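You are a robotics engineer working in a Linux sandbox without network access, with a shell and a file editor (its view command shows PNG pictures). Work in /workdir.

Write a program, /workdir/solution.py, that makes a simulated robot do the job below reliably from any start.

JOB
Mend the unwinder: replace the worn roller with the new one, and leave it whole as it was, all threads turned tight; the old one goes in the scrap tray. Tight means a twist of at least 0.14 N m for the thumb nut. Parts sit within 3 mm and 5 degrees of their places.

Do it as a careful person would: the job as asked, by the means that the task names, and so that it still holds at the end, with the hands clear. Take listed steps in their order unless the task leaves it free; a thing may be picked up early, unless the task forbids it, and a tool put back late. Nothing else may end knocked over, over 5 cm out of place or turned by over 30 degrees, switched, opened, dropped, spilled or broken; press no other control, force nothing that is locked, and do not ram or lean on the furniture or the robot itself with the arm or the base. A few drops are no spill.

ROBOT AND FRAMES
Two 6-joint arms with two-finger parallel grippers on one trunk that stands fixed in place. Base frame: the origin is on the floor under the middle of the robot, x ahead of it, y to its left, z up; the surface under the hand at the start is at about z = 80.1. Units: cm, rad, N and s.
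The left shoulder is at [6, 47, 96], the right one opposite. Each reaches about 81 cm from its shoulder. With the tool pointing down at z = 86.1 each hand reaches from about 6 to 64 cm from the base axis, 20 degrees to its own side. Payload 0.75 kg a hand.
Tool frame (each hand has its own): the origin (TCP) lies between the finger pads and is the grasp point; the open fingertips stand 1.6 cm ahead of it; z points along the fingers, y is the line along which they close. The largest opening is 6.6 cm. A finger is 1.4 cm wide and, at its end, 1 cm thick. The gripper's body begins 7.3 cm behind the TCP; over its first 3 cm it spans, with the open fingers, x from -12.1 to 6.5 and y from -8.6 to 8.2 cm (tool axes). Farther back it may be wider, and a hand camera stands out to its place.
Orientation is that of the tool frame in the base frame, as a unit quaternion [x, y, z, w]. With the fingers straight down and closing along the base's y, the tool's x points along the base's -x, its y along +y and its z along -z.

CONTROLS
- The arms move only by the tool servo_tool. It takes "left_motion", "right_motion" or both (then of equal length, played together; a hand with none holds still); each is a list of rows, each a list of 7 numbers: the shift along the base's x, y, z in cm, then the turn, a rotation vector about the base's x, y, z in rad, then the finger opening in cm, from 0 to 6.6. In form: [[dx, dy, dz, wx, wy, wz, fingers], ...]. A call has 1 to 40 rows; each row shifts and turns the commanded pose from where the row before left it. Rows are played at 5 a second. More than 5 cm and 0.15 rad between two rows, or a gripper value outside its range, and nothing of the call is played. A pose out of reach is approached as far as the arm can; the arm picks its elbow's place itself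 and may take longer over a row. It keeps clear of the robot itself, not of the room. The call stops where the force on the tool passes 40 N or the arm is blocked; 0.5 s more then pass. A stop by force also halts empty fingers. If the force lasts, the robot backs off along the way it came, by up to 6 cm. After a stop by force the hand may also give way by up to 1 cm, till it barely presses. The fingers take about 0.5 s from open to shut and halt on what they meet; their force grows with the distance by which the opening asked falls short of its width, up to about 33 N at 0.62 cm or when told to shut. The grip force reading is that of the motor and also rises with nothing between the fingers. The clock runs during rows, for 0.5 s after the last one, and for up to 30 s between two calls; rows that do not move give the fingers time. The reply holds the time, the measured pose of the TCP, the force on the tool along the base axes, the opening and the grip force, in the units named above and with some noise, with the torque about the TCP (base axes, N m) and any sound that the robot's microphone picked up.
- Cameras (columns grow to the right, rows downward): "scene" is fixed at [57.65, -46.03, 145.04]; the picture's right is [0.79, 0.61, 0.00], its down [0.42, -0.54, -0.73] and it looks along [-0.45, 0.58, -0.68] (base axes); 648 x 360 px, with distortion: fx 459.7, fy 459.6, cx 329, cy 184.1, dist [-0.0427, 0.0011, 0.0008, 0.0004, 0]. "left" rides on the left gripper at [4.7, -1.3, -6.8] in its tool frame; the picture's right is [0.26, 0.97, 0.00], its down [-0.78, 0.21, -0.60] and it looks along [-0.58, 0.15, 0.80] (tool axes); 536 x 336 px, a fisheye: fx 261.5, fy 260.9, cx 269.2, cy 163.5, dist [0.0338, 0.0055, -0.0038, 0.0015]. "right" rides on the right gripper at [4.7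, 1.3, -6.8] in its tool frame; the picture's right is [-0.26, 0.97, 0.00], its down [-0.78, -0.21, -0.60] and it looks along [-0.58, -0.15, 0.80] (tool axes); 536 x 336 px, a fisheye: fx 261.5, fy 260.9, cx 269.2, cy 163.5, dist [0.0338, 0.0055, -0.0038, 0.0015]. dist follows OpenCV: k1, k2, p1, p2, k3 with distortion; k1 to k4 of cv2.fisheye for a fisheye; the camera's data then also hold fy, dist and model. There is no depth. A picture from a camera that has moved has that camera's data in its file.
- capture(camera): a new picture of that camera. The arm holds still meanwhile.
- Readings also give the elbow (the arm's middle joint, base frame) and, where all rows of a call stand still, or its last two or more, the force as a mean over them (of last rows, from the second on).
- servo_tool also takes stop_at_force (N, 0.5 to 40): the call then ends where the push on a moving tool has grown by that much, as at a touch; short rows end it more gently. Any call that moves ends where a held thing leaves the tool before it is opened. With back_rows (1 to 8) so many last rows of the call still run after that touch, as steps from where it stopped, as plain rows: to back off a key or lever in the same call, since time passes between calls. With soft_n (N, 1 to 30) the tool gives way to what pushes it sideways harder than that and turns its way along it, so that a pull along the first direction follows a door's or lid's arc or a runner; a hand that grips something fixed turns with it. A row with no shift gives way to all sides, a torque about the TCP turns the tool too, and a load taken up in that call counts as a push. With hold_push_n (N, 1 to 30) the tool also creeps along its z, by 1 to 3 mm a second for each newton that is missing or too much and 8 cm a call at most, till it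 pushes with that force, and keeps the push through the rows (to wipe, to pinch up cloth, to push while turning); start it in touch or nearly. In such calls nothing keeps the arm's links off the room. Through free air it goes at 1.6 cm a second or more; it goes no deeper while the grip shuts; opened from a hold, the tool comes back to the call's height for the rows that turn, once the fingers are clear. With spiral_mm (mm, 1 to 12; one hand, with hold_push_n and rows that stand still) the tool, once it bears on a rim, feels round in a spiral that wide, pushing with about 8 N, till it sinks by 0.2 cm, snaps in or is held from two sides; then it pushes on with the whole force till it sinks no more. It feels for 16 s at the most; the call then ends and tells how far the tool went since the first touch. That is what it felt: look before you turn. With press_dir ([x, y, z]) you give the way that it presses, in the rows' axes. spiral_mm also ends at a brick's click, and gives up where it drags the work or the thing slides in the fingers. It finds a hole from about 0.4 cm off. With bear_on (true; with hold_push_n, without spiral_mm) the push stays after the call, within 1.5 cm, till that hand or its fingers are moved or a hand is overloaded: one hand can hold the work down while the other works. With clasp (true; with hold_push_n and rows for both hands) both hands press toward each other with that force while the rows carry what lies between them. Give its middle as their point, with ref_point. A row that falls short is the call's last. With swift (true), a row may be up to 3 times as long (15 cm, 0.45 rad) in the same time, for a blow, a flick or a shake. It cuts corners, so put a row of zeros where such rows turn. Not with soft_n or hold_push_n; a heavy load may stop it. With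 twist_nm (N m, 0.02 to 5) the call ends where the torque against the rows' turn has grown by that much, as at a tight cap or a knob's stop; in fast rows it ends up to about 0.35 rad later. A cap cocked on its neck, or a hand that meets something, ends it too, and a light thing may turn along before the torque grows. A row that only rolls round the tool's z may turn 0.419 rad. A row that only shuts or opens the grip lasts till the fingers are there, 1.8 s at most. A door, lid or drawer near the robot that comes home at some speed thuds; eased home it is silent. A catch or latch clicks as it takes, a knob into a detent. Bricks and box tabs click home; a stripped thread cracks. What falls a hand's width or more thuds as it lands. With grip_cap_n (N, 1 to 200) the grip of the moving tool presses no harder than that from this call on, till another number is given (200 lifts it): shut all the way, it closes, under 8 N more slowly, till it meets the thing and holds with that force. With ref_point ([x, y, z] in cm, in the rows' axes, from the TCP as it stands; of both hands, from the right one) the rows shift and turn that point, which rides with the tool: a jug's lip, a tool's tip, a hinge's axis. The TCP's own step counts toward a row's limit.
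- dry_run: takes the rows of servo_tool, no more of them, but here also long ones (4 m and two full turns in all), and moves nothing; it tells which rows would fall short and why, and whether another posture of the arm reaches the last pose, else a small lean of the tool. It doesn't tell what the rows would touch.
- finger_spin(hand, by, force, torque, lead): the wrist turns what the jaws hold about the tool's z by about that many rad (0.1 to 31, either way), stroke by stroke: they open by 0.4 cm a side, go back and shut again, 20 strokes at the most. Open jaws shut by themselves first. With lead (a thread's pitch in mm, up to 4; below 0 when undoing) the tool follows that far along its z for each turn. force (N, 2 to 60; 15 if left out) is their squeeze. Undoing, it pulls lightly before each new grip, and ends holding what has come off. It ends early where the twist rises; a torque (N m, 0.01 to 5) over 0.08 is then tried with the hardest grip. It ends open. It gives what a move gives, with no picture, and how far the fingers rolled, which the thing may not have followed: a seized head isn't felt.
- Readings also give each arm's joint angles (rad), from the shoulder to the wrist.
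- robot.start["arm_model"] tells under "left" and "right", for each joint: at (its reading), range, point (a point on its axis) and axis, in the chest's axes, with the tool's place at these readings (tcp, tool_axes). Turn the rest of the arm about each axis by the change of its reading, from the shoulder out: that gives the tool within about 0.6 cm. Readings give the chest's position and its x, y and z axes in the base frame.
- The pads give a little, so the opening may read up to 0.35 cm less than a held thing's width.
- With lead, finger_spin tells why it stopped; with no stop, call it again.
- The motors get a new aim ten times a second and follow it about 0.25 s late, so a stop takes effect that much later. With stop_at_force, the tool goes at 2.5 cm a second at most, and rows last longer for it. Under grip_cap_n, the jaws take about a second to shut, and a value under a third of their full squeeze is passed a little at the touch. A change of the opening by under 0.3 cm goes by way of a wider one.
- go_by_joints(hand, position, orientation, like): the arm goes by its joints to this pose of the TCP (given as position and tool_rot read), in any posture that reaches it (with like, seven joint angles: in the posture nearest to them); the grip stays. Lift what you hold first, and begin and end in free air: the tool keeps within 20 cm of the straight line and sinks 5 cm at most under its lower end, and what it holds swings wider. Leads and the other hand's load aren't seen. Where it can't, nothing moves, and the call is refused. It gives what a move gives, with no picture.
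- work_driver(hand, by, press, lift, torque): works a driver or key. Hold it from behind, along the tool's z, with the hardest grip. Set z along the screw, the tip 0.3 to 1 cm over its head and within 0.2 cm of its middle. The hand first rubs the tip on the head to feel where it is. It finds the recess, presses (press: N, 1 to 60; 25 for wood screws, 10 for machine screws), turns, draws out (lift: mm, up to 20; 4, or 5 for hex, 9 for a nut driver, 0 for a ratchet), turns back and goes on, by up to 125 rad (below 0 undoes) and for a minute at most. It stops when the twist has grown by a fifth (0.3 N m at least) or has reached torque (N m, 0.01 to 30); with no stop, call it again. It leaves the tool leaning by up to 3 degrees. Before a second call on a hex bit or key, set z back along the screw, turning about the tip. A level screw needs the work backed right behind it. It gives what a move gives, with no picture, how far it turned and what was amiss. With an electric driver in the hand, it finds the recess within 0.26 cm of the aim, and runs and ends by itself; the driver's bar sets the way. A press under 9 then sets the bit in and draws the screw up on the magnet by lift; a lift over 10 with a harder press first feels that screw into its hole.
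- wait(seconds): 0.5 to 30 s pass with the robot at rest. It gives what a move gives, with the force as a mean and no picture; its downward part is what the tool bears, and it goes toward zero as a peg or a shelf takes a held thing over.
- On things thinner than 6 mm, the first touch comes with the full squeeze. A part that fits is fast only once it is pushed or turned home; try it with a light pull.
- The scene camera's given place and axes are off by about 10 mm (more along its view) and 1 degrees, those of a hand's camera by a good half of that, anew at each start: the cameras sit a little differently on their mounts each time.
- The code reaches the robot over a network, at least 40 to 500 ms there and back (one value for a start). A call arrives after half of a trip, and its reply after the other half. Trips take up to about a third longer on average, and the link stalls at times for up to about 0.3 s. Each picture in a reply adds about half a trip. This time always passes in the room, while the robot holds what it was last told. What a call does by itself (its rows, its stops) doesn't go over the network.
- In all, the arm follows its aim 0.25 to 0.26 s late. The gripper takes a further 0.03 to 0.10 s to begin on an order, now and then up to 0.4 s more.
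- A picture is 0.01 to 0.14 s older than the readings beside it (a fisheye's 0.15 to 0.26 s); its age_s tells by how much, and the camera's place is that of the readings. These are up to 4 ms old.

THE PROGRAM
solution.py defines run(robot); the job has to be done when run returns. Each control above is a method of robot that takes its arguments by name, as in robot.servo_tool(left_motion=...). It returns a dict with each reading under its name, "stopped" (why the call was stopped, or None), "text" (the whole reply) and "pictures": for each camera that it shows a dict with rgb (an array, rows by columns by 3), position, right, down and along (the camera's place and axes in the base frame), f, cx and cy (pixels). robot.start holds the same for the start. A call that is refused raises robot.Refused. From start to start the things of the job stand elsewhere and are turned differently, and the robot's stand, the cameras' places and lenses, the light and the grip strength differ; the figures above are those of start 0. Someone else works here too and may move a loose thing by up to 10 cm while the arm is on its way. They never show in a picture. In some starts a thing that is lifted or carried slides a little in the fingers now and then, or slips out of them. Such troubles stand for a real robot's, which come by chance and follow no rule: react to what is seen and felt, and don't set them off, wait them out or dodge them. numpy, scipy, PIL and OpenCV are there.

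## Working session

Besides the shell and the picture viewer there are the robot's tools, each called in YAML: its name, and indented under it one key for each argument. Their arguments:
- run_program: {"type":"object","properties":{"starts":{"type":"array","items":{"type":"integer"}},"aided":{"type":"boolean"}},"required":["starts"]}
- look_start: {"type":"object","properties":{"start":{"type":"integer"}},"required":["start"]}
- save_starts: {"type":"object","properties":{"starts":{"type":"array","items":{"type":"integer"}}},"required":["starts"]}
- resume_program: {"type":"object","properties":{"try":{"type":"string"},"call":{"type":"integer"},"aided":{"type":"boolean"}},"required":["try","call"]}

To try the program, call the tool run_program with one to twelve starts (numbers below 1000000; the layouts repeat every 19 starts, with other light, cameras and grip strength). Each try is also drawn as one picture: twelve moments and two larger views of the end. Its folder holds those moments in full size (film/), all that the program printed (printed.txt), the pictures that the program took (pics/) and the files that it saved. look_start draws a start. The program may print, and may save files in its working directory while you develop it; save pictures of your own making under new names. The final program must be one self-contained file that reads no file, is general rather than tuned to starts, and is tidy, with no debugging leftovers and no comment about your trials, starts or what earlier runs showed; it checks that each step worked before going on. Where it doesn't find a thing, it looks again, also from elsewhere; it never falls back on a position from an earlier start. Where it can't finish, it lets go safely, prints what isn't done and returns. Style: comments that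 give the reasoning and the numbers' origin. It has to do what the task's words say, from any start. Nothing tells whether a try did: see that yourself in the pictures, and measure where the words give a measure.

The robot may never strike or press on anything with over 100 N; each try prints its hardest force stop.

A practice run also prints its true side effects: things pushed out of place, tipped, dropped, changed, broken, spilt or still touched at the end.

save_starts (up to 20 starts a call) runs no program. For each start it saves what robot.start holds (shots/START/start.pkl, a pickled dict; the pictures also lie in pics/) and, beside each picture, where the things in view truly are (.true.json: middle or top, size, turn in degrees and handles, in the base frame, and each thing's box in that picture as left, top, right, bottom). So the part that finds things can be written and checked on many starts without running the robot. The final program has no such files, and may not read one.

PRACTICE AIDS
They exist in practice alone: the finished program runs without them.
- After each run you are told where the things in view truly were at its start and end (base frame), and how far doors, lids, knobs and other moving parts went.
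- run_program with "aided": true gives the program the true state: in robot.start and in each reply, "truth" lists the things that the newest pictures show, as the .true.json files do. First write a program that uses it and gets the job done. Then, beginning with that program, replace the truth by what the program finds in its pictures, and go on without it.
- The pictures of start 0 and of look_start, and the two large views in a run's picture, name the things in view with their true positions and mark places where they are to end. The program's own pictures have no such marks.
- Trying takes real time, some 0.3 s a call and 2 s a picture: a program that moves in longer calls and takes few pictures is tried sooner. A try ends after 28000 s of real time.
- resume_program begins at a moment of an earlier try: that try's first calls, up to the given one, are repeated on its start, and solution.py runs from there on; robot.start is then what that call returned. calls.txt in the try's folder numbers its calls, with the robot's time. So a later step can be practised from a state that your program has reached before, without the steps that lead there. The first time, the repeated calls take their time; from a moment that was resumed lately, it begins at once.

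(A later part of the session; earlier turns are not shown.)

View /workdir/view/a.png

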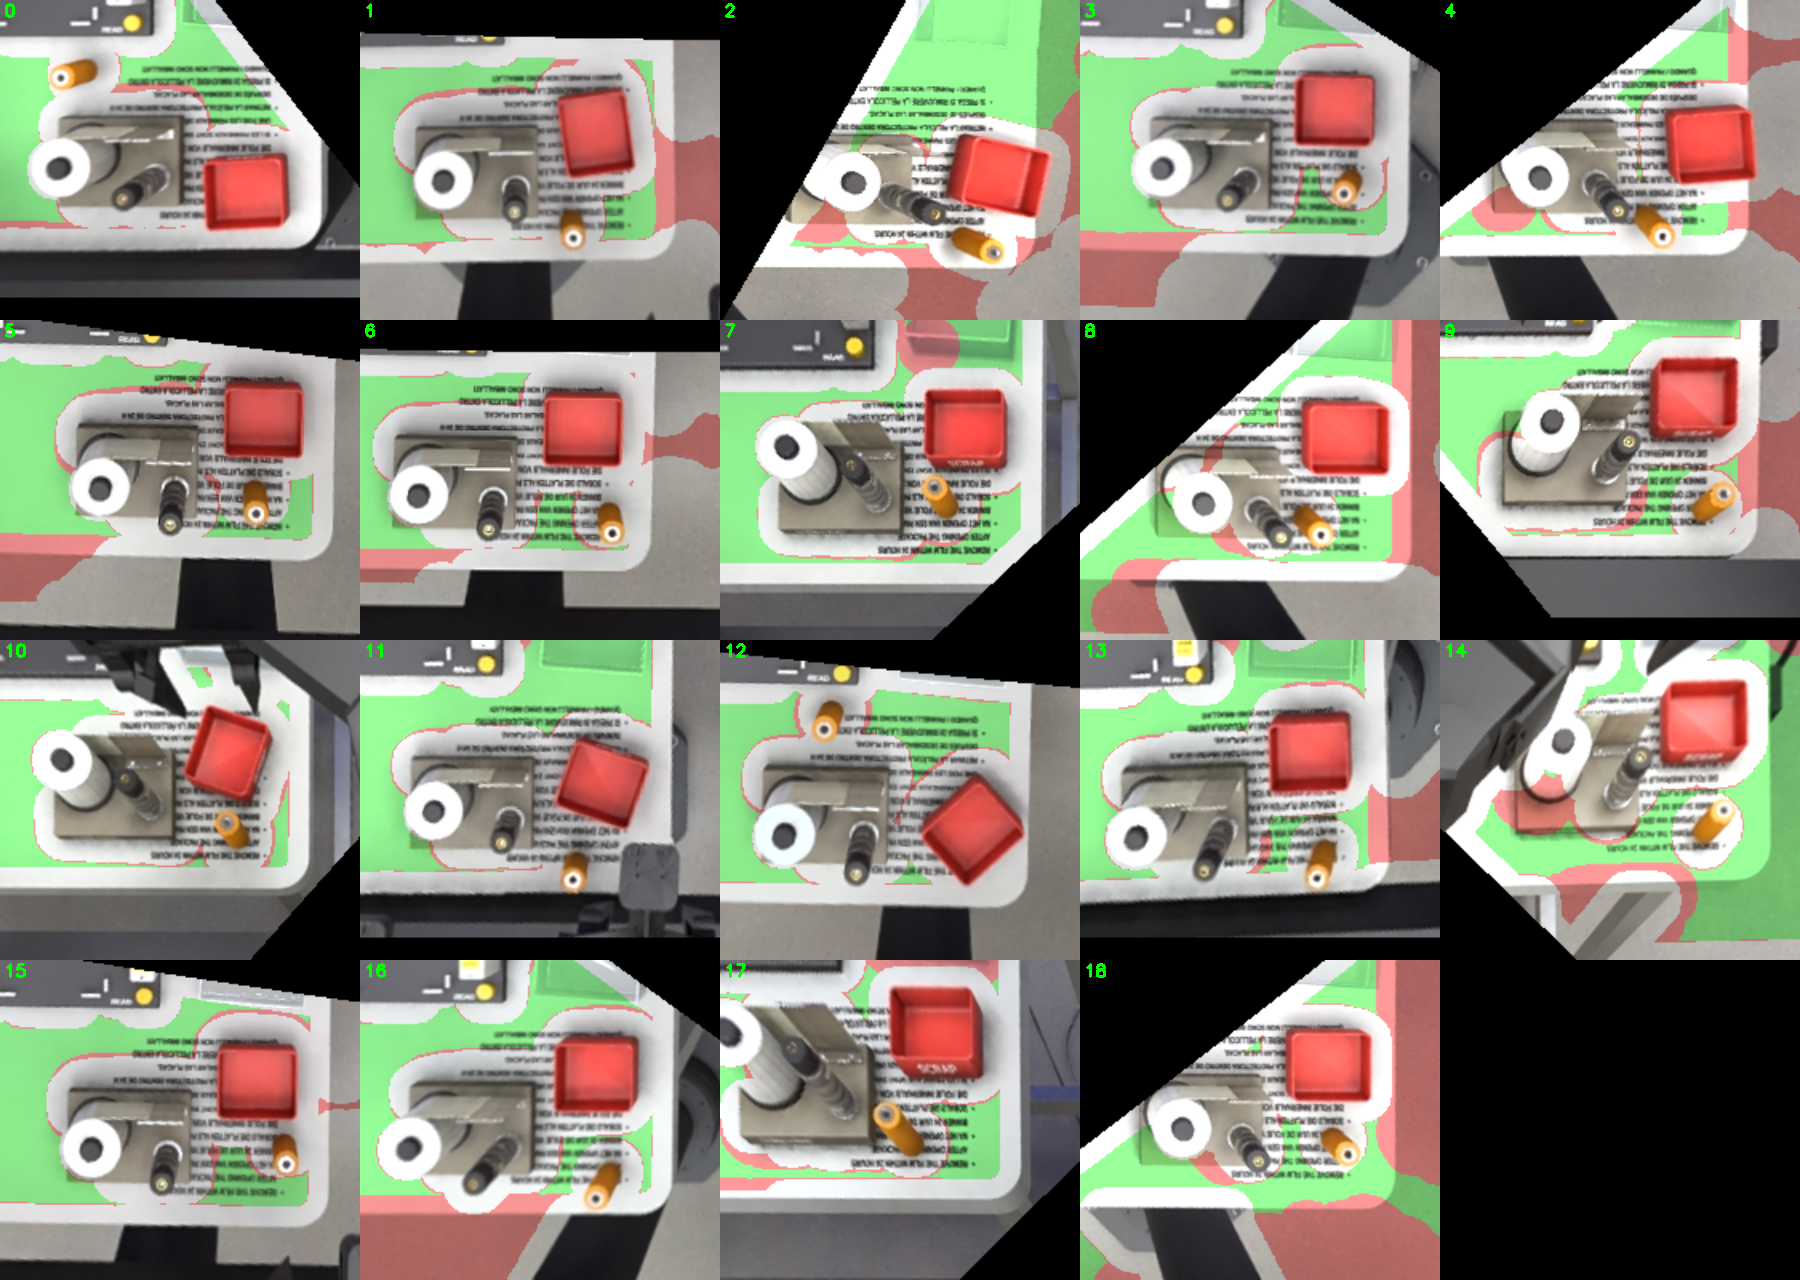

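```bash
cd /workdir && wc -l parts/*.py dev/*.py && cat parts/motion.py
```

```text
  252 parts/motion.py
  173 parts/shapes.py
  481 parts/task.py
  266 parts/view.py
   62 dev/ba_fingers.py
  115 dev/ba_unw.py
   17 dev/cam.py
   74 dev/devhead.py
   28 dev/exp.py
    6 dev/exp2.py
   39 dev/explore1.py
   44 dev/head.py
   23 dev/kin.py
   23 dev/lib.py
   10 dev/mont.py
  179 dev/motion_v1.py
   13 dev/showlog.py
 1805 total
import numpy as np
import cv2
from scipy import ndimage
from scipy.spatial.transform import Rotation

UP = np.array([0.0, 0.0, 1.0])
TABLE = 80.0            # height of the bench top, cm
OPEN = 6.6              # widest finger opening, cm


class Trouble(Exception):
    """A step could not be done, or its check failed."""


# ---------------------------------------------------------------------------
# Poses: 4 x 4 matrices, lengths in cm
# ---------------------------------------------------------------------------

def rot(vector):
    return cv2.Rodrigues(np.asarray(vector, float))[0]


def rotvec(matrix):
    return Rotation.from_matrix(matrix[:3, :3]).as_rotvec()


def pose(rotation=np.eye(3), place=(0, 0, 0)):
    T = np.eye(4)
    T[:3, :3], T[:3, 3] = rotation, place
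    return T


def inv(T):
    return pose(T[:3, :3].T, -T[:3, :3].T @ T[:3, 3])


def apply(T, points):
    return np.asarray(points, float) @ T[:3, :3].T + T[:3, 3]


def shifted(T, by):
    return pose(T[:3, :3], T[:3, 3] + by)


def difference(A, B):
    """Shift and turn (base axes) that take pose A to pose B."""
    return np.r_[B[:3, 3] - A[:3, 3], rotvec(B[:3, :3] @ A[:3, :3].T)]


def stepped(T, step):
    return pose(rot(step[3:]) @ T[:3, :3], T[:3, 3] + step[:3])


def tool_pose(place, yaw=0.0, lean=0.0):
    """Fingers down and closing level; lean swings the tips out toward the heading yaw."""
    return pose(rot(yaw * UP) @ rot([0, -lean, 0]) @ np.diag([-1.0, 1.0, -1.0]), place)


def unit(v):
    return v / np.linalg.norm(v)


def wrap(angle):
    return (angle + np.pi) % (2 * np.pi) - np.pi


# ---------------------------------------------------------------------------
# One arm
# ---------------------------------------------------------------------------

class Arm:
    """Moves one arm, and makes up for its soft joints and its skewed readings.

    A joint hangs below its command by its load's share, and it only moves once
    the command leads it by enough to beat its friction.  So each path is worked
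    out joint by joint, each joint's command is led the way that joint has to go,
    and at the end the lead is taken back, so that nothing creeps.

    self.T is the tool's pose with the tilt and height that the pictures showed.
    """

    JOINTS = [0, 1, 3, 4, 5, 6]     # waist, shoulder, elbow, forearm, wrist, roll; the third listed is fixed
    WRIST = 20.0                    # cm from the wrist's axes to the TCP
    LEAST = np.radians(0.02)        # a joint that has this far to go gets its whole lead
    REACH = 60.2                    # cm from shoulder to wrist, 0.4 short of the straight arm

    def __init__(self, robot, side):
        self.robot, self.side = robot, side
        model = robot.start["arm_model"][side]
        chest = pose(np.array(robot.start["chest axes"]).T, robot.start["chest position"])
        self.q0 = np.array(model["at"])[self.JOINTS]
        self.points = apply(chest, np.array(model["point"])[self.JOINTS])
        self.axes = np.array([unit(chest[:3, :3] @ model["axis"][j]) for j in self.JOINTS])
        axes = Rotation.from_matrix(np.array(model["tool_axes"]).T).as_matrix()
        self.tool0 = chest @ pose(axes, model["tcp"])
        self.shoulder = self.points[1]
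        self.hand = np.sign(self.axes[5] @ self.tool0[:3, 2])       # the left arm is a mirror image
        self.tilt = np.zeros(3)         # true attitude from read attitude, in axes that turn with the waist
        self.lift = 0.0                 # true height minus read height
        self.fingers = OPEN
        self.read(robot.start)
        self.command = self.forward(self.q)[0]

    def read(self, reply):
        self.reply = reply
        q = np.array(reply[self.side + "_joint angles"])[self.JOINTS]
        # The angles are given to 0.001 rad, the TCP to 0.01 cm, which is finer; so the latter refines them.
        T, jacobian = self.forward(q)
        shift = jacobian[:3]
        self.q = q + shift.T @ np.linalg.solve(shift @ shift.T + (0.01 / 0.001) ** 2 * np.eye(3),
                                               reply[self.side + "_position"] - T[:3, 3])
        self.opening = reply[self.side + "_opening"]

    @property
    def T(self):
        return self.true(self.q)[0]

    def forward(self, q):
        """Tool pose as the robot reads it, and the Jacobian, at the joint angles q."""
        T, axes, points = np.eye(4), [], []
        for axis, point, turn in zip(self.axes, self.points, q - self.q0):
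            axes.append(T[:3, :3] @ axis)
            points.append(apply(T, point))
            R = rot(axis * turn)
            T = T @ pose(R, point - R @ point)
        T = T @ self.tool0
        return T, np.vstack([np.cross(axes, T[:3, 3] - np.array(points)).T, np.transpose(axes)])

    def true(self, q):
        T, jacobian = self.forward(q)
        return stepped(T, np.r_[0, 0, self.lift, rot(q[0] * self.axes[0]) @ self.tilt]), jacobian

    def correct(self, vertical, height):
        """Takes in where a picture shows the vertical (in the tool's axes) and the TCP's height."""
        T = self.forward(self.q)[0]
        self.tilt = rot(-self.q[0] * self.axes[0]) @ np.cross(T[:3, :3] @ vertical, UP)
        self.lift = height - T[2, 3]

    def solve(self, T, q, free=slice(None), turn_weight=WRIST):
        """Joint angles near q for the pose T, moving the free joints only, and the miss in cm."""
        weight, q = np.repeat([1.0, turn_weight], 3), q.copy()
        for _ in range(60):
            now, jacobian = self.true(q)
            error, jacobian = difference(now, T) * weight, jacobian[:, free] * weight[:, None]
            step = np.linalg.solve(jacobian.T @ jacobian + 0.3 * np.eye(jacobian.shape[1]), jacobian.T @ error)
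            if np.abs(step).max() < 2e-5:
                break
            q[free] += step * min(1.0, 0.3 / np.abs(step).max())
        return q, np.abs(error).max()

    def stretch(self, T):
        """How far from the shoulder the wrist has to be for this pose."""
        heading = np.arctan2(*(T[:3, 3] - self.shoulder)[1::-1])
        axis = rot(-rot(heading * UP) @ self.tilt) @ T[:3, 2]
        return np.linalg.norm(T[:3, 3] - self.lift * UP - self.WRIST * axis - self.shoulder)

    def lag(self, q):
        """Each joint's command minus its angle at rest: the part due to weight, and due to friction.

        Measured in slow staircase moves; the shoulder's share grows with the wrist's reach."""
        T = self.forward(q)[0]
        reach = np.linalg.norm((T[:3, 3] - self.WRIST * T[:3, 2] - self.shoulder)[:2])
        return (np.radians([0, 0.28 - 0.0345 * reach, -0.35, 0, -0.05, 0]),
                np.radians([0.14, 0.2 + 0.022 * reach, 0.42, 0.13, 0.26, 0.14]))

    def send(self, rows, **options):
        """Plays rows in calls of at most 40; tells why they were stopped, if they were."""
        for first in range(0, len(rows), 40):
            part = np.array(rows[first:first + 40], float)
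            self.read(self.robot.servo_tool(**{self.side + "_motion": part.tolist()}, **options))
            if self.reply["stopped"]:
                self.command = self.forward(self.q)[0]      # a stop sets the command to the reading
                return self.reply["stopped"]
            for row in part:
                self.command = stepped(self.command, row[:6])
        return None

    def aim(self, q):
        """Commands these joint angles outright.  Rows only add to the command, and their small errors add up."""
        T = self.forward(q)[0]
        try:
            self.read(self.robot.go_by_joints(hand=self.side, position=T[:3, 3].tolist(),
                                              orientation=Rotation.from_matrix(T[:3, :3]).as_quat().tolist(),
                                              like=np.insert(q, 2, 0.0).tolist()))
            self.command = T
        except self.robot.Refused:      # as it is near the other arm
            self.send(self.rows([self.command, T, T]))

    def rest(self):
        """Commands the arm to stay where it is, with no joint about to creep."""
        self.aim(self.q + self.lag(self.q)[0])

    def rows(self, commands):
        rows = []
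        for A, B in zip(commands, commands[1:]):
            d = difference(A, B)
            count = int(np.ceil(max(np.linalg.norm(d[:3]) / 4.5, np.linalg.norm(d[3:]) / 0.14, 1e-6)))
            rows += [np.r_[d / count, self.fingers]] * count
        return rows

    def drive(self, path, relax=True, **options):
        """Takes the joints through these angles, one row each."""
        q, lead, commands = self.q, np.zeros(6), [self.command]
        for ahead in path:
            sag, band = self.lag(ahead)
            lead = np.clip(lead + (ahead - q) / self.LEAST, -1, 1)
            if len(commands) == 1:
                commands.append(self.forward(q + sag + lead * band)[0])
            commands.append(self.forward(ahead + sag + lead * band)[0])
            q = ahead
        commands += [commands[-1]] * 3          # the arm trails its command by about 0.5 s
        if relax:
            commands.append(self.forward(q + sag)[0])
        return self.send(self.rows(commands), **options)

    def move(self, *goals, step=2.0, **options):
        """Goes through the poses on straight lines, easing in and out, up to step cm a row."""
        q, path = self.q, []
        for goal in goals:
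            if self.stretch(goal) > self.REACH + 0.2:
                raise Trouble("the %s arm can't reach %s" % (self.side, goal[:3, 3].round(1)))
            # The roll is swept by itself, since the shortest turn may lead through its limit.
            start = self.true(q)[0]
            twist = np.arctan2(goal[:3, 0] @ start[:3, 1], goal[:3, 0] @ start[:3, 0])
            d = difference(start, goal @ pose(rot(-twist * UP)))
            roll = self.hand * self.solve(stepped(start, d), q)[0][5] + twist
            twist += np.clip(wrap(roll), -3.0, 3.0) - roll
            count = int(max(np.linalg.norm(d[:3]) / step, (np.linalg.norm(d[3:]) + abs(twist)) / 0.11) * 1.5) + 1
            for share in 0.5 - 0.5 * np.cos(np.pi * np.arange(1, count + 1) / count):
                q = self.solve(stepped(start, share * d) @ pose(rot(share * twist * UP)), q)[0]
                path.append(q)
        return self.drive(path, **options)

    def nudge(self, goal, wrist_only):
        """A short move.  The wrist alone makes the finest sideways steps, having the least friction."""
        q = self.solve(goal, self.q, [3, 4], 2.0)[0] if wrist_only else self.solve(goal, self.q)[0]
        sag, band = self.lag(q)
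        self.aim(q + sag + band * np.clip((q - self.q) / self.LEAST, -1, 1))
        self.aim(q + sag)

    @property
    def roll(self):
        return self.hand * self.q[5]

    def roll_rows(self, angle, step=0.4):
        """Rows that turn the last joint alone."""
        count = int(abs(angle) / step) + 1
        return [np.r_[0, 0, 0, self.command[:3, 2] * angle / count, self.fingers]] * count

    def finger_rows(self, opening, count=1):
        self.fingers = opening
        return [np.r_[np.zeros(6), opening]] * count
```

```bash
cd /workdir && cat parts/view.py parts/shapes.py
```

```text
# ---------------------------------------------------------------------------
# Pictures, and fitting the outlines of known shapes to them
# ---------------------------------------------------------------------------

GREY, WARM, RED = 0, 1, 2       # picture planes: brightness, green minus blue, red minus green

CELL = 0.2                      # cm; CHART covers all that the hands can reach of the bench
CHART = np.stack(np.meshgrid(np.arange(14, 72, CELL), np.arange(-40, 40, CELL), indexing="ij"), -1)


class View:
    """One picture with its lens; T is the camera's pose as the robot gives it."""

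    def __init__(self, picture):
        self.rgb = picture["rgb"].astype(np.float32)
        self.height, self.width = self.rgb.shape[:2]
        self.focal = np.array([picture["f"], picture.get("fy", picture["f"])])
        self.centre = np.array([picture["cx"], picture["cy"]])
        self.dist = np.array(picture.get("dist", np.zeros(5)), float)
        self.fisheye = picture.get("model") == "fisheye"
        axes = np.column_stack([picture["right"], picture["down"], picture["along"]])
        self.T = pose(Rotation.from_matrix(axes).as_matrix(), picture["position"])
        # The bench top is white and fills much of every picture: it sets exposure and colour cast.
        grey = self.rgb.mean(axis=2)
        low, high = np.percentile(grey, [75, 97])
        self.rgb = self.rgb / np.median(self.rgb[(grey >= low) & (grey <= high)], axis=0)
        red, green, blue = np.moveaxis(self.rgb, 2, 0)
        self.planes = [(red + green + blue) / 3, green - blue, red - green]
        self.slopes = {}
        self.hidden = np.zeros(grey.shape, np.uint8)        # where the fingers and their load are

    def project(self, X):
        """Pixels of points given in the camera's frame."""
        x, y, z = X[..., 0], X[..., 1], X[..., 2]
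        k = self.dist
        if self.fisheye:
            r = np.maximum(np.hypot(x, y), 1e-9)
            angle = np.arctan2(r, z)
            s = angle ** 2
            scale = angle * (1 + s * (k[0] + s * (k[1] + s * (k[2] + s * k[3])))) / r
            u, v = x * scale, y * scale
        else:
            z = np.maximum(z, 1e-3)
            x, y = np.clip(x / z, -2, 2), np.clip(y / z, -2, 2)
            s = x * x + y * y
            scale = 1 + s * (k[0] + s * (k[1] + s * k[4]))
            u = x * scale + 2 * k[2] * x * y + k[3] * (s + 2 * x * x)
            v = y * scale + k[2] * (s + 2 * y * y) + 2 * k[3] * x * y
        return np.stack([u, v], -1) * self.focal + self.centre

    def rays(self, pixels):
        """Lines of sight through pixels, in the camera's frame."""
        K = np.array([[self.focal[0], 0, self.centre[0]], [0, self.focal[1], self.centre[1]], [0, 0, 1]])
        undistort = cv2.fisheye.undistortPoints if self.fisheye else cv2.undistortPoints
        xy = undistort(np.array(pixels, float).reshape(-1, 1, 2), K, self.dist)[:, 0]
        return np.c_[xy, np.ones(len(xy))]

    def shows(self, pixels, margin=3):
        u, v = pixels[..., 0], pixels[..., 1]
        inside = (u > margin) & (u < self.width - 1 - margin) & (v > margin) & (v < self.height - 1 - margin)
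        return inside & (sample(self.hidden, pixels, cv2.INTER_NEAREST) == 0)

    def on_level(self, pixel, z):
        """The point at height z that a pixel shows."""
        ray = self.T[:3, :3] @ self.rays([pixel])[0]
        return self.T[:3, 3] + ray * (z - self.T[2, 3]) / min(ray[2], -0.05)

    def from_above(self, z):
        """The picture laid flat on the level z over the grid CHART, and where it shows anything."""
        X = apply(inv(self.T), np.dstack([CHART, np.full(CHART.shape[:2], z)]))
        pixels = self.project(X)
        return sample(self.rgb, pixels), self.shows(pixels) & (X[..., 2] > 0.3 * np.linalg.norm(X, axis=2))

    def scale(self, place):
        """Pixels per cm at a place."""
        return self.focal[0] / np.linalg.norm(place - self.T[:3, 3])

    def hide(self, pixels):
        area = np.zeros_like(self.hidden)
        cv2.fillPoly(area, [np.round(pixels).astype(np.int32)], 1)
        self.hidden |= cv2.dilate(area, np.ones((7, 7), np.uint8))


def sample(image, pixels, how=cv2.INTER_LINEAR):
    """The image's values at pixels of any array shape."""
    flat = pixels.reshape(-1, 2).astype(np.float32)
    grid = np.resize(flat, (-(-max(len(flat), 1) // 256), 256, 2))      # remap wants a 2-D grid
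    values = cv2.remap(image, grid, None, how, borderMode=cv2.BORDER_REPLICATE)
    return values.reshape(-1, *image.shape[2:])[:len(flat)].reshape(pixels.shape[:-1] + image.shape[2:])


class Outline:
    """Points on a shape's edges, each with the edge's direction and its brighter side."""

    def __init__(self):
        self.points, self.along, self.bright = np.zeros((3, 0, 3))
        self.plane = np.zeros(0, int)

    def add(self, points, along, bright, plane=GREY, keep=True):
        keep = np.broadcast_to(keep, len(points))
        along, bright = np.broadcast_to(along, points.shape), np.broadcast_to(bright, points.shape)
        self.points = np.r_[self.points, points[keep]]
        self.along = np.r_[self.along, along[keep]]
        self.bright = np.r_[self.bright, bright[keep]]
        self.plane = np.r_[self.plane, np.full(keep.sum(), plane)]
        return self

    def line(self, a, b, count, bright, plane=GREY):
        a, b = np.array(a, float), np.array(b, float)
        return self.add(a + (np.arange(count)[:, None] + 0.5) / count * (b - a), unit(b - a), bright, plane)

    def circle(self, centre, radius, count, sign, plane=GREY, keep=None):
        """A level circle; sign is +1 where the outside is the brighter; keep picks by outward direction."""
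        angle = (np.arange(count) + 0.5) * 2 * np.pi / count
        out = np.c_[np.cos(angle), np.sin(angle), np.zeros(count)]
        return self.add(centre + radius * out, np.cross(UP, out), sign * out, plane,
                        True if keep is None else keep(out))

    def cylinder(self, top, radius, height, eye, count, sign, plane=GREY):
        """The silhouette of an upright cylinder: a rim shows where just one of its two faces does."""
        offset = eye - top
        for centre, face in ((top, offset[2] > 0), (top - height * UP, offset[2] < -height)):
            self.circle(centre, radius, count, sign, plane, lambda out: (out @ offset > radius) != face)
        if np.hypot(*offset[:2]) > radius:
            for side in (-1, 1):
                out = rot(side * np.arccos(radius / np.hypot(*offset[:2])) * UP) @ unit(offset * [1, 1, 0])
                self.line(top + radius * out, top + radius * out - height * UP,
                          int(0.1 * count * height / radius), sign * out, plane)
        return self

    def wall(self, a, b, height, eye, count, sign, plane=GREY):
        """The silhouette of a box's wall from a to b (outside to the right): its foot if the eye sees it, else its top."""
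        a, b = np.append(a, 0.0), np.append(b, 0.0)
        out = np.cross(unit(b - a), UP)
        level = 0.0 if (eye - a) @ out > 0 else height
        return self.line(a + level * UP, b + level * UP, count, sign * out, plane)

    def not_behind(self, eye, top, radius, height):
        """Drops the points that an upright cylinder hides."""
        sight, start = eye - self.points, self.points - top
        enter, leave = np.sort(np.clip([(-height - start[:, 2]) / sight[:, 2], -start[:, 2] / sight[:, 2]], 0, 1), 0)
        nearest = np.clip(-(start * sight)[:, :2].sum(1) / (sight[:, :2] ** 2).sum(1), enter, leave)
        gap = np.linalg.norm((start + nearest[:, None] * sight)[:, :2], axis=1)
        return self.only((leave < enter + 1e-6) | (gap > radius))

    def only(self, keep):
        self.points, self.along = self.points[keep], self.along[keep]
        self.bright, self.plane = self.bright[keep], self.plane[keep]
        return self

    def pixels(self, view, T):
        """Its points in the picture, and the normals there toward the brighter side."""
        at = view.project(apply(T, self.points))
        along = view.project(apply(T, self.points + 0.01 * self.along)) - at
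        bright = view.project(apply(T, self.points + 0.01 * self.bright)) - at
        normal = along[:, ::-1] * [1, -1] / np.maximum(np.linalg.norm(along, axis=1), 1e-9)[:, None]
        return at, normal * np.where((normal * bright).sum(1) < 0, -1, 1)[:, None]


def find_edges(view, at, normal, plane, span):
    """For each point, the offset along its normal of the best dark-to-bright edge, and a weight."""
    offsets = np.arange(-np.ceil(span) - 3, np.ceil(span) + 3.01, 0.5)
    # Each profile is the mean of a strip 5 px wide, which tames grain and print.
    across = normal[:, ::-1] * [1, -1]
    strip = (at[:, None, None] + offsets[:, None, None] * normal[:, None, None]
             + np.array([-2, -1, 0, 1, 2])[:, None] * across[:, None, None])
    profile = np.zeros(strip.shape[:2])
    for index in np.unique(plane):
        profile[plane == index] = sample(view.planes[index], strip[plane == index]).mean(2)
    slope = 2 * ndimage.gaussian_filter1d(profile, 1.6, axis=1, order=1)
    before, here, after = slope[:, :-2], slope[:, 1:-1], slope[:, 2:]
    offsets = offsets[1:-1]
    # Steps above 0.04 a pixel count alike, so nearness decides between two clear edges.
    merit = np.tanh(here / 0.04) * np.exp(-0.5 * (offsets / span) ** 2)
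    merit[(here < before) | (here < after) | (np.abs(offsets) > span + 1)] = 0
    best, rows = merit.argmax(1), np.arange(len(at))
    before, here, after = before[rows, best], here[rows, best], after[rows, best]
    offset = offsets[best] + 0.25 * (before - after) / np.minimum(before - 2 * here + after, -1e-9)
    found = (merit[rows, best] > 0) & (here > 0.008) & view.shows(at + offset[:, None] * normal)
    return np.where(found, offset, 0.0), np.where(found, np.tanh(here / 0.03), 0.0)


class Fit:
    """T: the shape's pose in the camera's frame.  match: the share of its visible
    points that lie on an edge.  count: how many were visible."""

    def __init__(self, T, match, count):
        self.T, self.match, self.count = T, match, count


def fit_outline(view, shape, guess, spread, spans, start, slop):
    """Moves a shape from its guessed pose until its outline lies on the picture's edges.

    shape(eye) gives the outline as seen from eye.  spread says how far off the guess
    may be: shifts along and turns about the shape's own axes (cm, rad).  Edges are sought
    within spans (px), round by round, and count as met within slop (px)."""
    def placed(x):
        return guess @ pose(rot(x[3:]), x[:3])

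    x = difference(np.eye(4), inv(guess) @ start)
    stiffness = np.diag(1 / np.square(spread))
    for span in spans:
        outline = shape(inv(placed(x))[:3, 3])
        outline.only(view.shows(view.project(apply(placed(x), outline.points))))
        if len(outline.points) < 10:
            return Fit(guess, 0.0, 0)
        at, normal = outline.pixels(view, placed(x))
        offset, weight = find_edges(view, at, normal, outline.plane, span)
        edges = at + offset[:, None] * normal

        def misses(x):
            return ((view.project(apply(placed(x), outline.points)) - edges) * normal).sum(1)

        jacobian = np.array([misses(x + 1e-4 * e) - misses(x) for e in np.eye(6)]).T / 1e-4
        for scale in np.array([0.8, 0.5, 0.35, 0.25, 0.25]) * span:
            miss = misses(x)
            trust = weight / (1 + (miss / scale) ** 2) ** 2 / (0.5 * span) ** 2
            x = x - np.linalg.solve(jacobian.T @ (trust[:, None] * jacobian) + stiffness,
                                    jacobian.T @ (trust * miss) + stiffness @ x)
    return Fit(placed(x), float(np.mean((np.abs(misses(x)) < slop) & (weight > 0))), len(at))


def edge_scores(view, outline, T, shifts, blur):
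    """How well the outline lies on edges at pose T, moved by each shift (in the shape's axes)."""
    total = np.zeros(len(shifts))
    normal = outline.pixels(view, T)[1]
    for index in np.unique(outline.plane):
        if (index, blur) not in view.slopes:
            smooth = cv2.GaussianBlur(view.planes[index], (0, 0), blur)
            view.slopes[index, blur] = np.dstack(np.gradient(smooth)[::-1]) * blur
        use = outline.plane == index
        at = view.project(apply(T, outline.points[use] + np.asarray(shifts)[:, None]))
        slope = sample(view.slopes[index, blur], at)
        step = (slope * normal[use]).sum(-1)
        # Only a step squarely across the edge counts fully; print has steps every way.
        square = step ** 2 / np.maximum((slope ** 2).sum(-1), 1e-9)
        total += (np.tanh(step / 0.05) * square * view.shows(at)).sum(1)
    return total / len(outline.points)


def grid(*spans, step):
    """Points step apart that fill a box of these half widths."""
    axes = [np.arange(-int(span / step), int(span / step) + 1) * step for span in spans]
    return np.stack(np.meshgrid(*axes, indexing="ij"), -1).reshape(-1, len(spans))


def locate(view, shape, guesses, box, spread, slop=0.0, tries=1):
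    """Finds a shape near one of the guessed poses (base frame): a search through the box, then a fit.

    slop (cm) is how much the real edges may differ from the shape's."""
    scale = view.scale(guesses[0][:3, 3])
    blur = float(np.clip(round(0.2 * scale), 1.5, 4))
    shifts, starts = grid(*box, step=1.2 * blur / scale), []
    for guess in guesses:
        T = inv(view.T) @ guess
        scores = edge_scores(view, shape(inv(T)[:3, 3]), T, shifts, blur)
        starts.append((scores.max(), T, T @ pose(place=shifts[scores.argmax()])))
    slop = 0.9 + slop * scale
    spans = np.maximum([2 + 1.5 * blur, 1.5 + blur, 3, 2, 1.5], 1.3 * slop)
    fit = max((fit_outline(view, shape, T, spread, spans, start, slop)
               for _, T, start in sorted(starts, key=lambda start: -start[0])[:tries]),
              key=lambda fit: fit.match * fit.count)
    fit.T = view.T @ fit.T
    return fit


# ---------------------------------------------------------------------------
# The things of the job.  All measures are in cm and were taken from hand pictures.
# ---------------------------------------------------------------------------

# A finger, in the tool frame with the jaws shut: the two corners of its tip, a point
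# up its inner far edge and one up its outer near edge.
FINGER = np.array([[0.93, 0.01, 1.6], [-0.10, -0.01, 1.6], [-2.29, 0.59, -4.5], [1.49, 1.52, -1.5]])

# The unwinder's frame: origin on the bench under the spindle, y along the plate toward the label roll.
PLATE = np.array([[7.3, 12.3], [-3.71, 12.3], [-3.71, -2.7], [7.3, -2.7]])
PLATE_TOP = 1.5
ROLL = np.array([2.98, 8.19, 5.93])     # middle of the label roll's top
ROLL_RADIUS = 3.29
STUD_TIP = 7.35
ROLLER_SEATED = 6.0                     # height of a roller's top on the spindle
NUT_TIGHT, NUT_LOOSE = 7.5, 8.1         # height of the nut's top: screwed home, and resting on the stud's plain tip

TRAY = np.array([[4.6, 4.0], [-4.6, 4.0], [-4.6, -4.0], [4.6, -4.0]])
TRAY_RIM, TRAY_FLOOR = 2.4, 0.4


def finger_corners(opening):
    return [(FINGER + [0, opening / 2, 0]) * [1, side, 1] for side in (-1, 1)]


def finger_outline(opening):
    outline = Outline()
    for side, (near, far, inner, outer) in zip((-1, 1), finger_corners(opening)):
        outline.line(near + 0.15 * (far - near), near + 0.85 * (far - near), 8, [0, -side, 1])
        outline.line(far + 0.04 * (inner - far), inner, 24, [-1, -side, 0])
        outline.line(near + 0.05 * (outer - near), outer, 20, [1, 0.3 * side, 1])
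    return outline


def unwinder_outline(eye):
    """The edges that are there whatever sits on the spindle."""
    def facing(centre, radius):
        return lambda out: out @ (eye - centre) > radius

    axis = ROLL * [1, 1, 0]
    outline = Outline()
    outline.wall(PLATE[0], PLATE[1], PLATE_TOP, eye, 22, +1)
    outline.wall(PLATE[1], PLATE[2], PLATE_TOP, eye, 36, +1)
    outline.wall(PLATE[2], [3.0, -2.7], PLATE_TOP, eye, 18, +1)         # beyond lies the peel plate
    outline.circle(ROLL, ROLL_RADIUS, 40, -1)
    outline.circle(axis + 1.655 * UP, 3.784, 40, +1, keep=facing(axis, 3.8))        # black disc under the roll
    outline.circle(axis + 1.93 * UP, ROLL_RADIUS, 36, -1, keep=facing(axis, 4.0))
    outline.circle(1.68 * UP, 1.676, 36, -1)                            # bright flange at the spindle's foot
    outline.not_behind(eye, ROLL - 0.1 * UP, ROLL_RADIUS - 0.1, 3.8)
    outline.not_behind(eye, axis + 1.9 * UP, 3.7, 0.2)
    outline.not_behind(eye, ROLL + 0.7 * UP, 1.3, 0.7)
    outline.not_behind(eye, NUT_LOOSE * UP, 1.55, 6.1)
    return outline.cylinder(ROLL + 0.63 * UP, 1.26, 0.63, eye, 20, +1)              # black hub


def tray_outline(eye):
    outline = Outline()
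    for a, b in zip(TRAY, np.roll(TRAY, -1, 0)):
        outline.wall(a + 0.12 * (b - a), b + 0.12 * (a - b), TRAY_RIM, eye, 16, -1, RED)    # the corners are round
    return outline


class Part:
    """A round part.  Its frame has its origin in the middle of its top and z along its axis."""

    BEVEL = 0.11                        # the rims are chamfered, so the silhouette is this much shorter at each end

    def __init__(self, name, radius, height, bite, body, core):
        self.name, self.radius, self.height = name, radius, height
        self.bite = bite                # how far the fingertips reach down its side
        self.body = body                # its silhouette's brighter side and picture plane
        self.core = core                # radius of the metal insert in its ends, and that edge's warmer side

    def outline(self, eye):
        outline = Outline().cylinder(-self.BEVEL * UP, self.radius, self.height - 2 * self.BEVEL, eye, 36, *self.body)
        if eye[2] > 0:
            outline.circle(np.zeros(3), self.core[0], 24, self.core[1], WARM)
        return outline

    def hull(self):
        rim = Outline().circle(np.zeros(3), self.radius, 24, 1).points
        return np.r_[rim, rim - self.height * UP]


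NUT = Part("nut", 1.37, 1.4, 1.1, (+1, GREY), (0.545, -1))                  # black, with a brass insert
WORN = Part("worn roller", 1.48, 4.0, 2.0, (+1, GREY), (0.9, +1))           # grey, with steel bearings
NEW = Part("new roller", 1.48, 4.0, 2.0, (-1, WARM), (0.9, +1))             # orange


def standing(x, y, z=TABLE, yaw=0.0):
    return pose(rot(yaw * UP), (x, y, z))


def peaks(score, count, least):
    """The places on CHART of the highest local maxima."""
    rows, columns = np.nonzero((score == ndimage.maximum_filter(score, 15)) & (score > least))
    order = np.argsort(-score[rows, columns])[:count]
    return CHART[rows[order], columns[order]]


def ring(inner, outer):
    distance = np.linalg.norm(grid(outer, outer, step=CELL), axis=1)
    return ((distance >= inner) & (distance <= outer)).reshape(int(np.sqrt(len(distance))), -1).astype(np.uint8)


def ring_mean(chart, inner, outer):
    return cv2.filter2D(chart.astype(np.float32), -1, ring(inner, outer) / ring(inner, outer).sum())


def best_fit(fits, match, count):
    fits = [fit for fit in fits if fit.match >= match and fit.count >= count]
    return max(fits, key=lambda fit: fit.match * np.sqrt(fit.count), default=None)


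def find_unwinder(view, spread):
    """Looks all over the picture for the label roll (a dark hub on plain white), then for the plate round it."""
    rgb, seen = view.from_above(TABLE + ROLL[2])
    white = np.minimum(rgb.min(axis=2), 0.9)
    score = (cv2.erode(np.where(seen, white, 0.9), ring(2.2, 2.6)) + ring_mean(np.where(seen, white, 0.5), 1.9, 2.8)
             - 2 * ring_mean(np.where(seen, rgb.max(axis=2), 1), 0, 0.9)) / 2
    fits = []
    for x, y in peaks(score, 4, 0.15):
        guesses = [standing(x, y, TABLE, yaw) @ pose(place=ROLL * [-1, -1, 0]) for yaw in np.arange(0, 2 * np.pi, 0.1)]
        fits.append(locate(view, unwinder_outline, guesses, (0.5, 0.5, 0.5), spread, tries=4))
    return best_fit(fits, 0.6, 70)


def find_tray(view, spread):
    """Looks all over the picture for a red patch with the tray's outline."""
    rgb, seen = view.from_above(TABLE + TRAY_RIM / 2)
    red, green, blue = np.moveaxis(rgb, 2, 0)
    score = ring_mean(seen & (red - green > 0.2) & (green - blue < 0.3 * (red - green)), 0, 5)
    guesses = np.arange(0, np.pi, 0.15)
    return best_fit([locate(view, tray_outline, [standing(x, y, TABLE, yaw) for yaw in guesses], (2, 2, 0), spread, 0.2)
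                     for x, y in peaks(score, 3, 0.3)], 0.6, 24)


def find_part(view, part, spread, level=TABLE):
    """Looks all over the picture for a part that stands on the level."""
    rgb, seen = view.from_above(level + part.height * (1.0 if part is NUT else 0.6))
    red, green, blue = np.moveaxis(rgb, 2, 0)
    if part is NUT:
        score = ring_mean(seen * (green - blue), 0.3, 0.6) - 2 * ring_mean(seen * np.abs(green - blue), 0.9, 1.3)
        score *= ring_mean(seen & (green < 0.5), 0.8, 1.2)
        places = peaks(score, 4, 0.02)
    elif part is NEW:
        places = peaks(ring_mean(seen & (green - blue > 0.12) & (red - green > 0.12) & (green > 1.6 * blue), 0, 1.6), 4, 0.3)
    else:
        places = peaks(ring_mean(seen & (rgb.max(axis=2) < 0.6) & (np.ptp(rgb, axis=2) < 0.1), 0, 1.6), 8, 0.5)
    return best_fit([locate(view, part.outline, [standing(x, y, level + part.height)], (1.2, 1.2, 0), spread, 0.12)
                     for x, y in places], 0.6, 20)


def outside_box(points, corners):
    """How far points lie outside an upright rectangle."""
    return np.linalg.norm(np.maximum(np.maximum(corners.min(0) - points, points - corners.max(0)), 0), axis=-1)


def bare_place(view, unwinder, shoulder):
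    """The best place to stand a part: plain bench, with room for the fingers, near the spindle and the shoulder."""
    rgb, seen = view.from_above(TABLE)
    # Closing wipes out the print on the bench and leaves things, the bench's edge and the floor.
    white = cv2.morphologyEx(rgb.min(axis=2) * seen, cv2.MORPH_CLOSE, ring(0, 0.6))
    coloured = cv2.blur(np.ptp(rgb, axis=2), (5, 5)) * seen > 0.2
    local = apply(inv(unwinder), np.dstack([CHART, np.full(white.shape, TABLE)]))[..., :2]
    score = (np.minimum(cv2.erode(white, ring(0, 2.6)), 0.85) - 0.02 * np.linalg.norm(local, axis=2)
             - 0.03 * np.maximum(np.linalg.norm(CHART - shoulder[:2], axis=2) - 55, 0))
    score[(outside_box(local, PLATE) < 3.8) | (cv2.dilate(coloured.astype(np.uint8), ring(0, 4.5)) > 0)] = -1
    if score.max() < 0.3:
        raise Trouble("no bare place was found on the bench")
    return np.r_[CHART[np.unravel_index(score.argmax(), score.shape)], TABLE]
```

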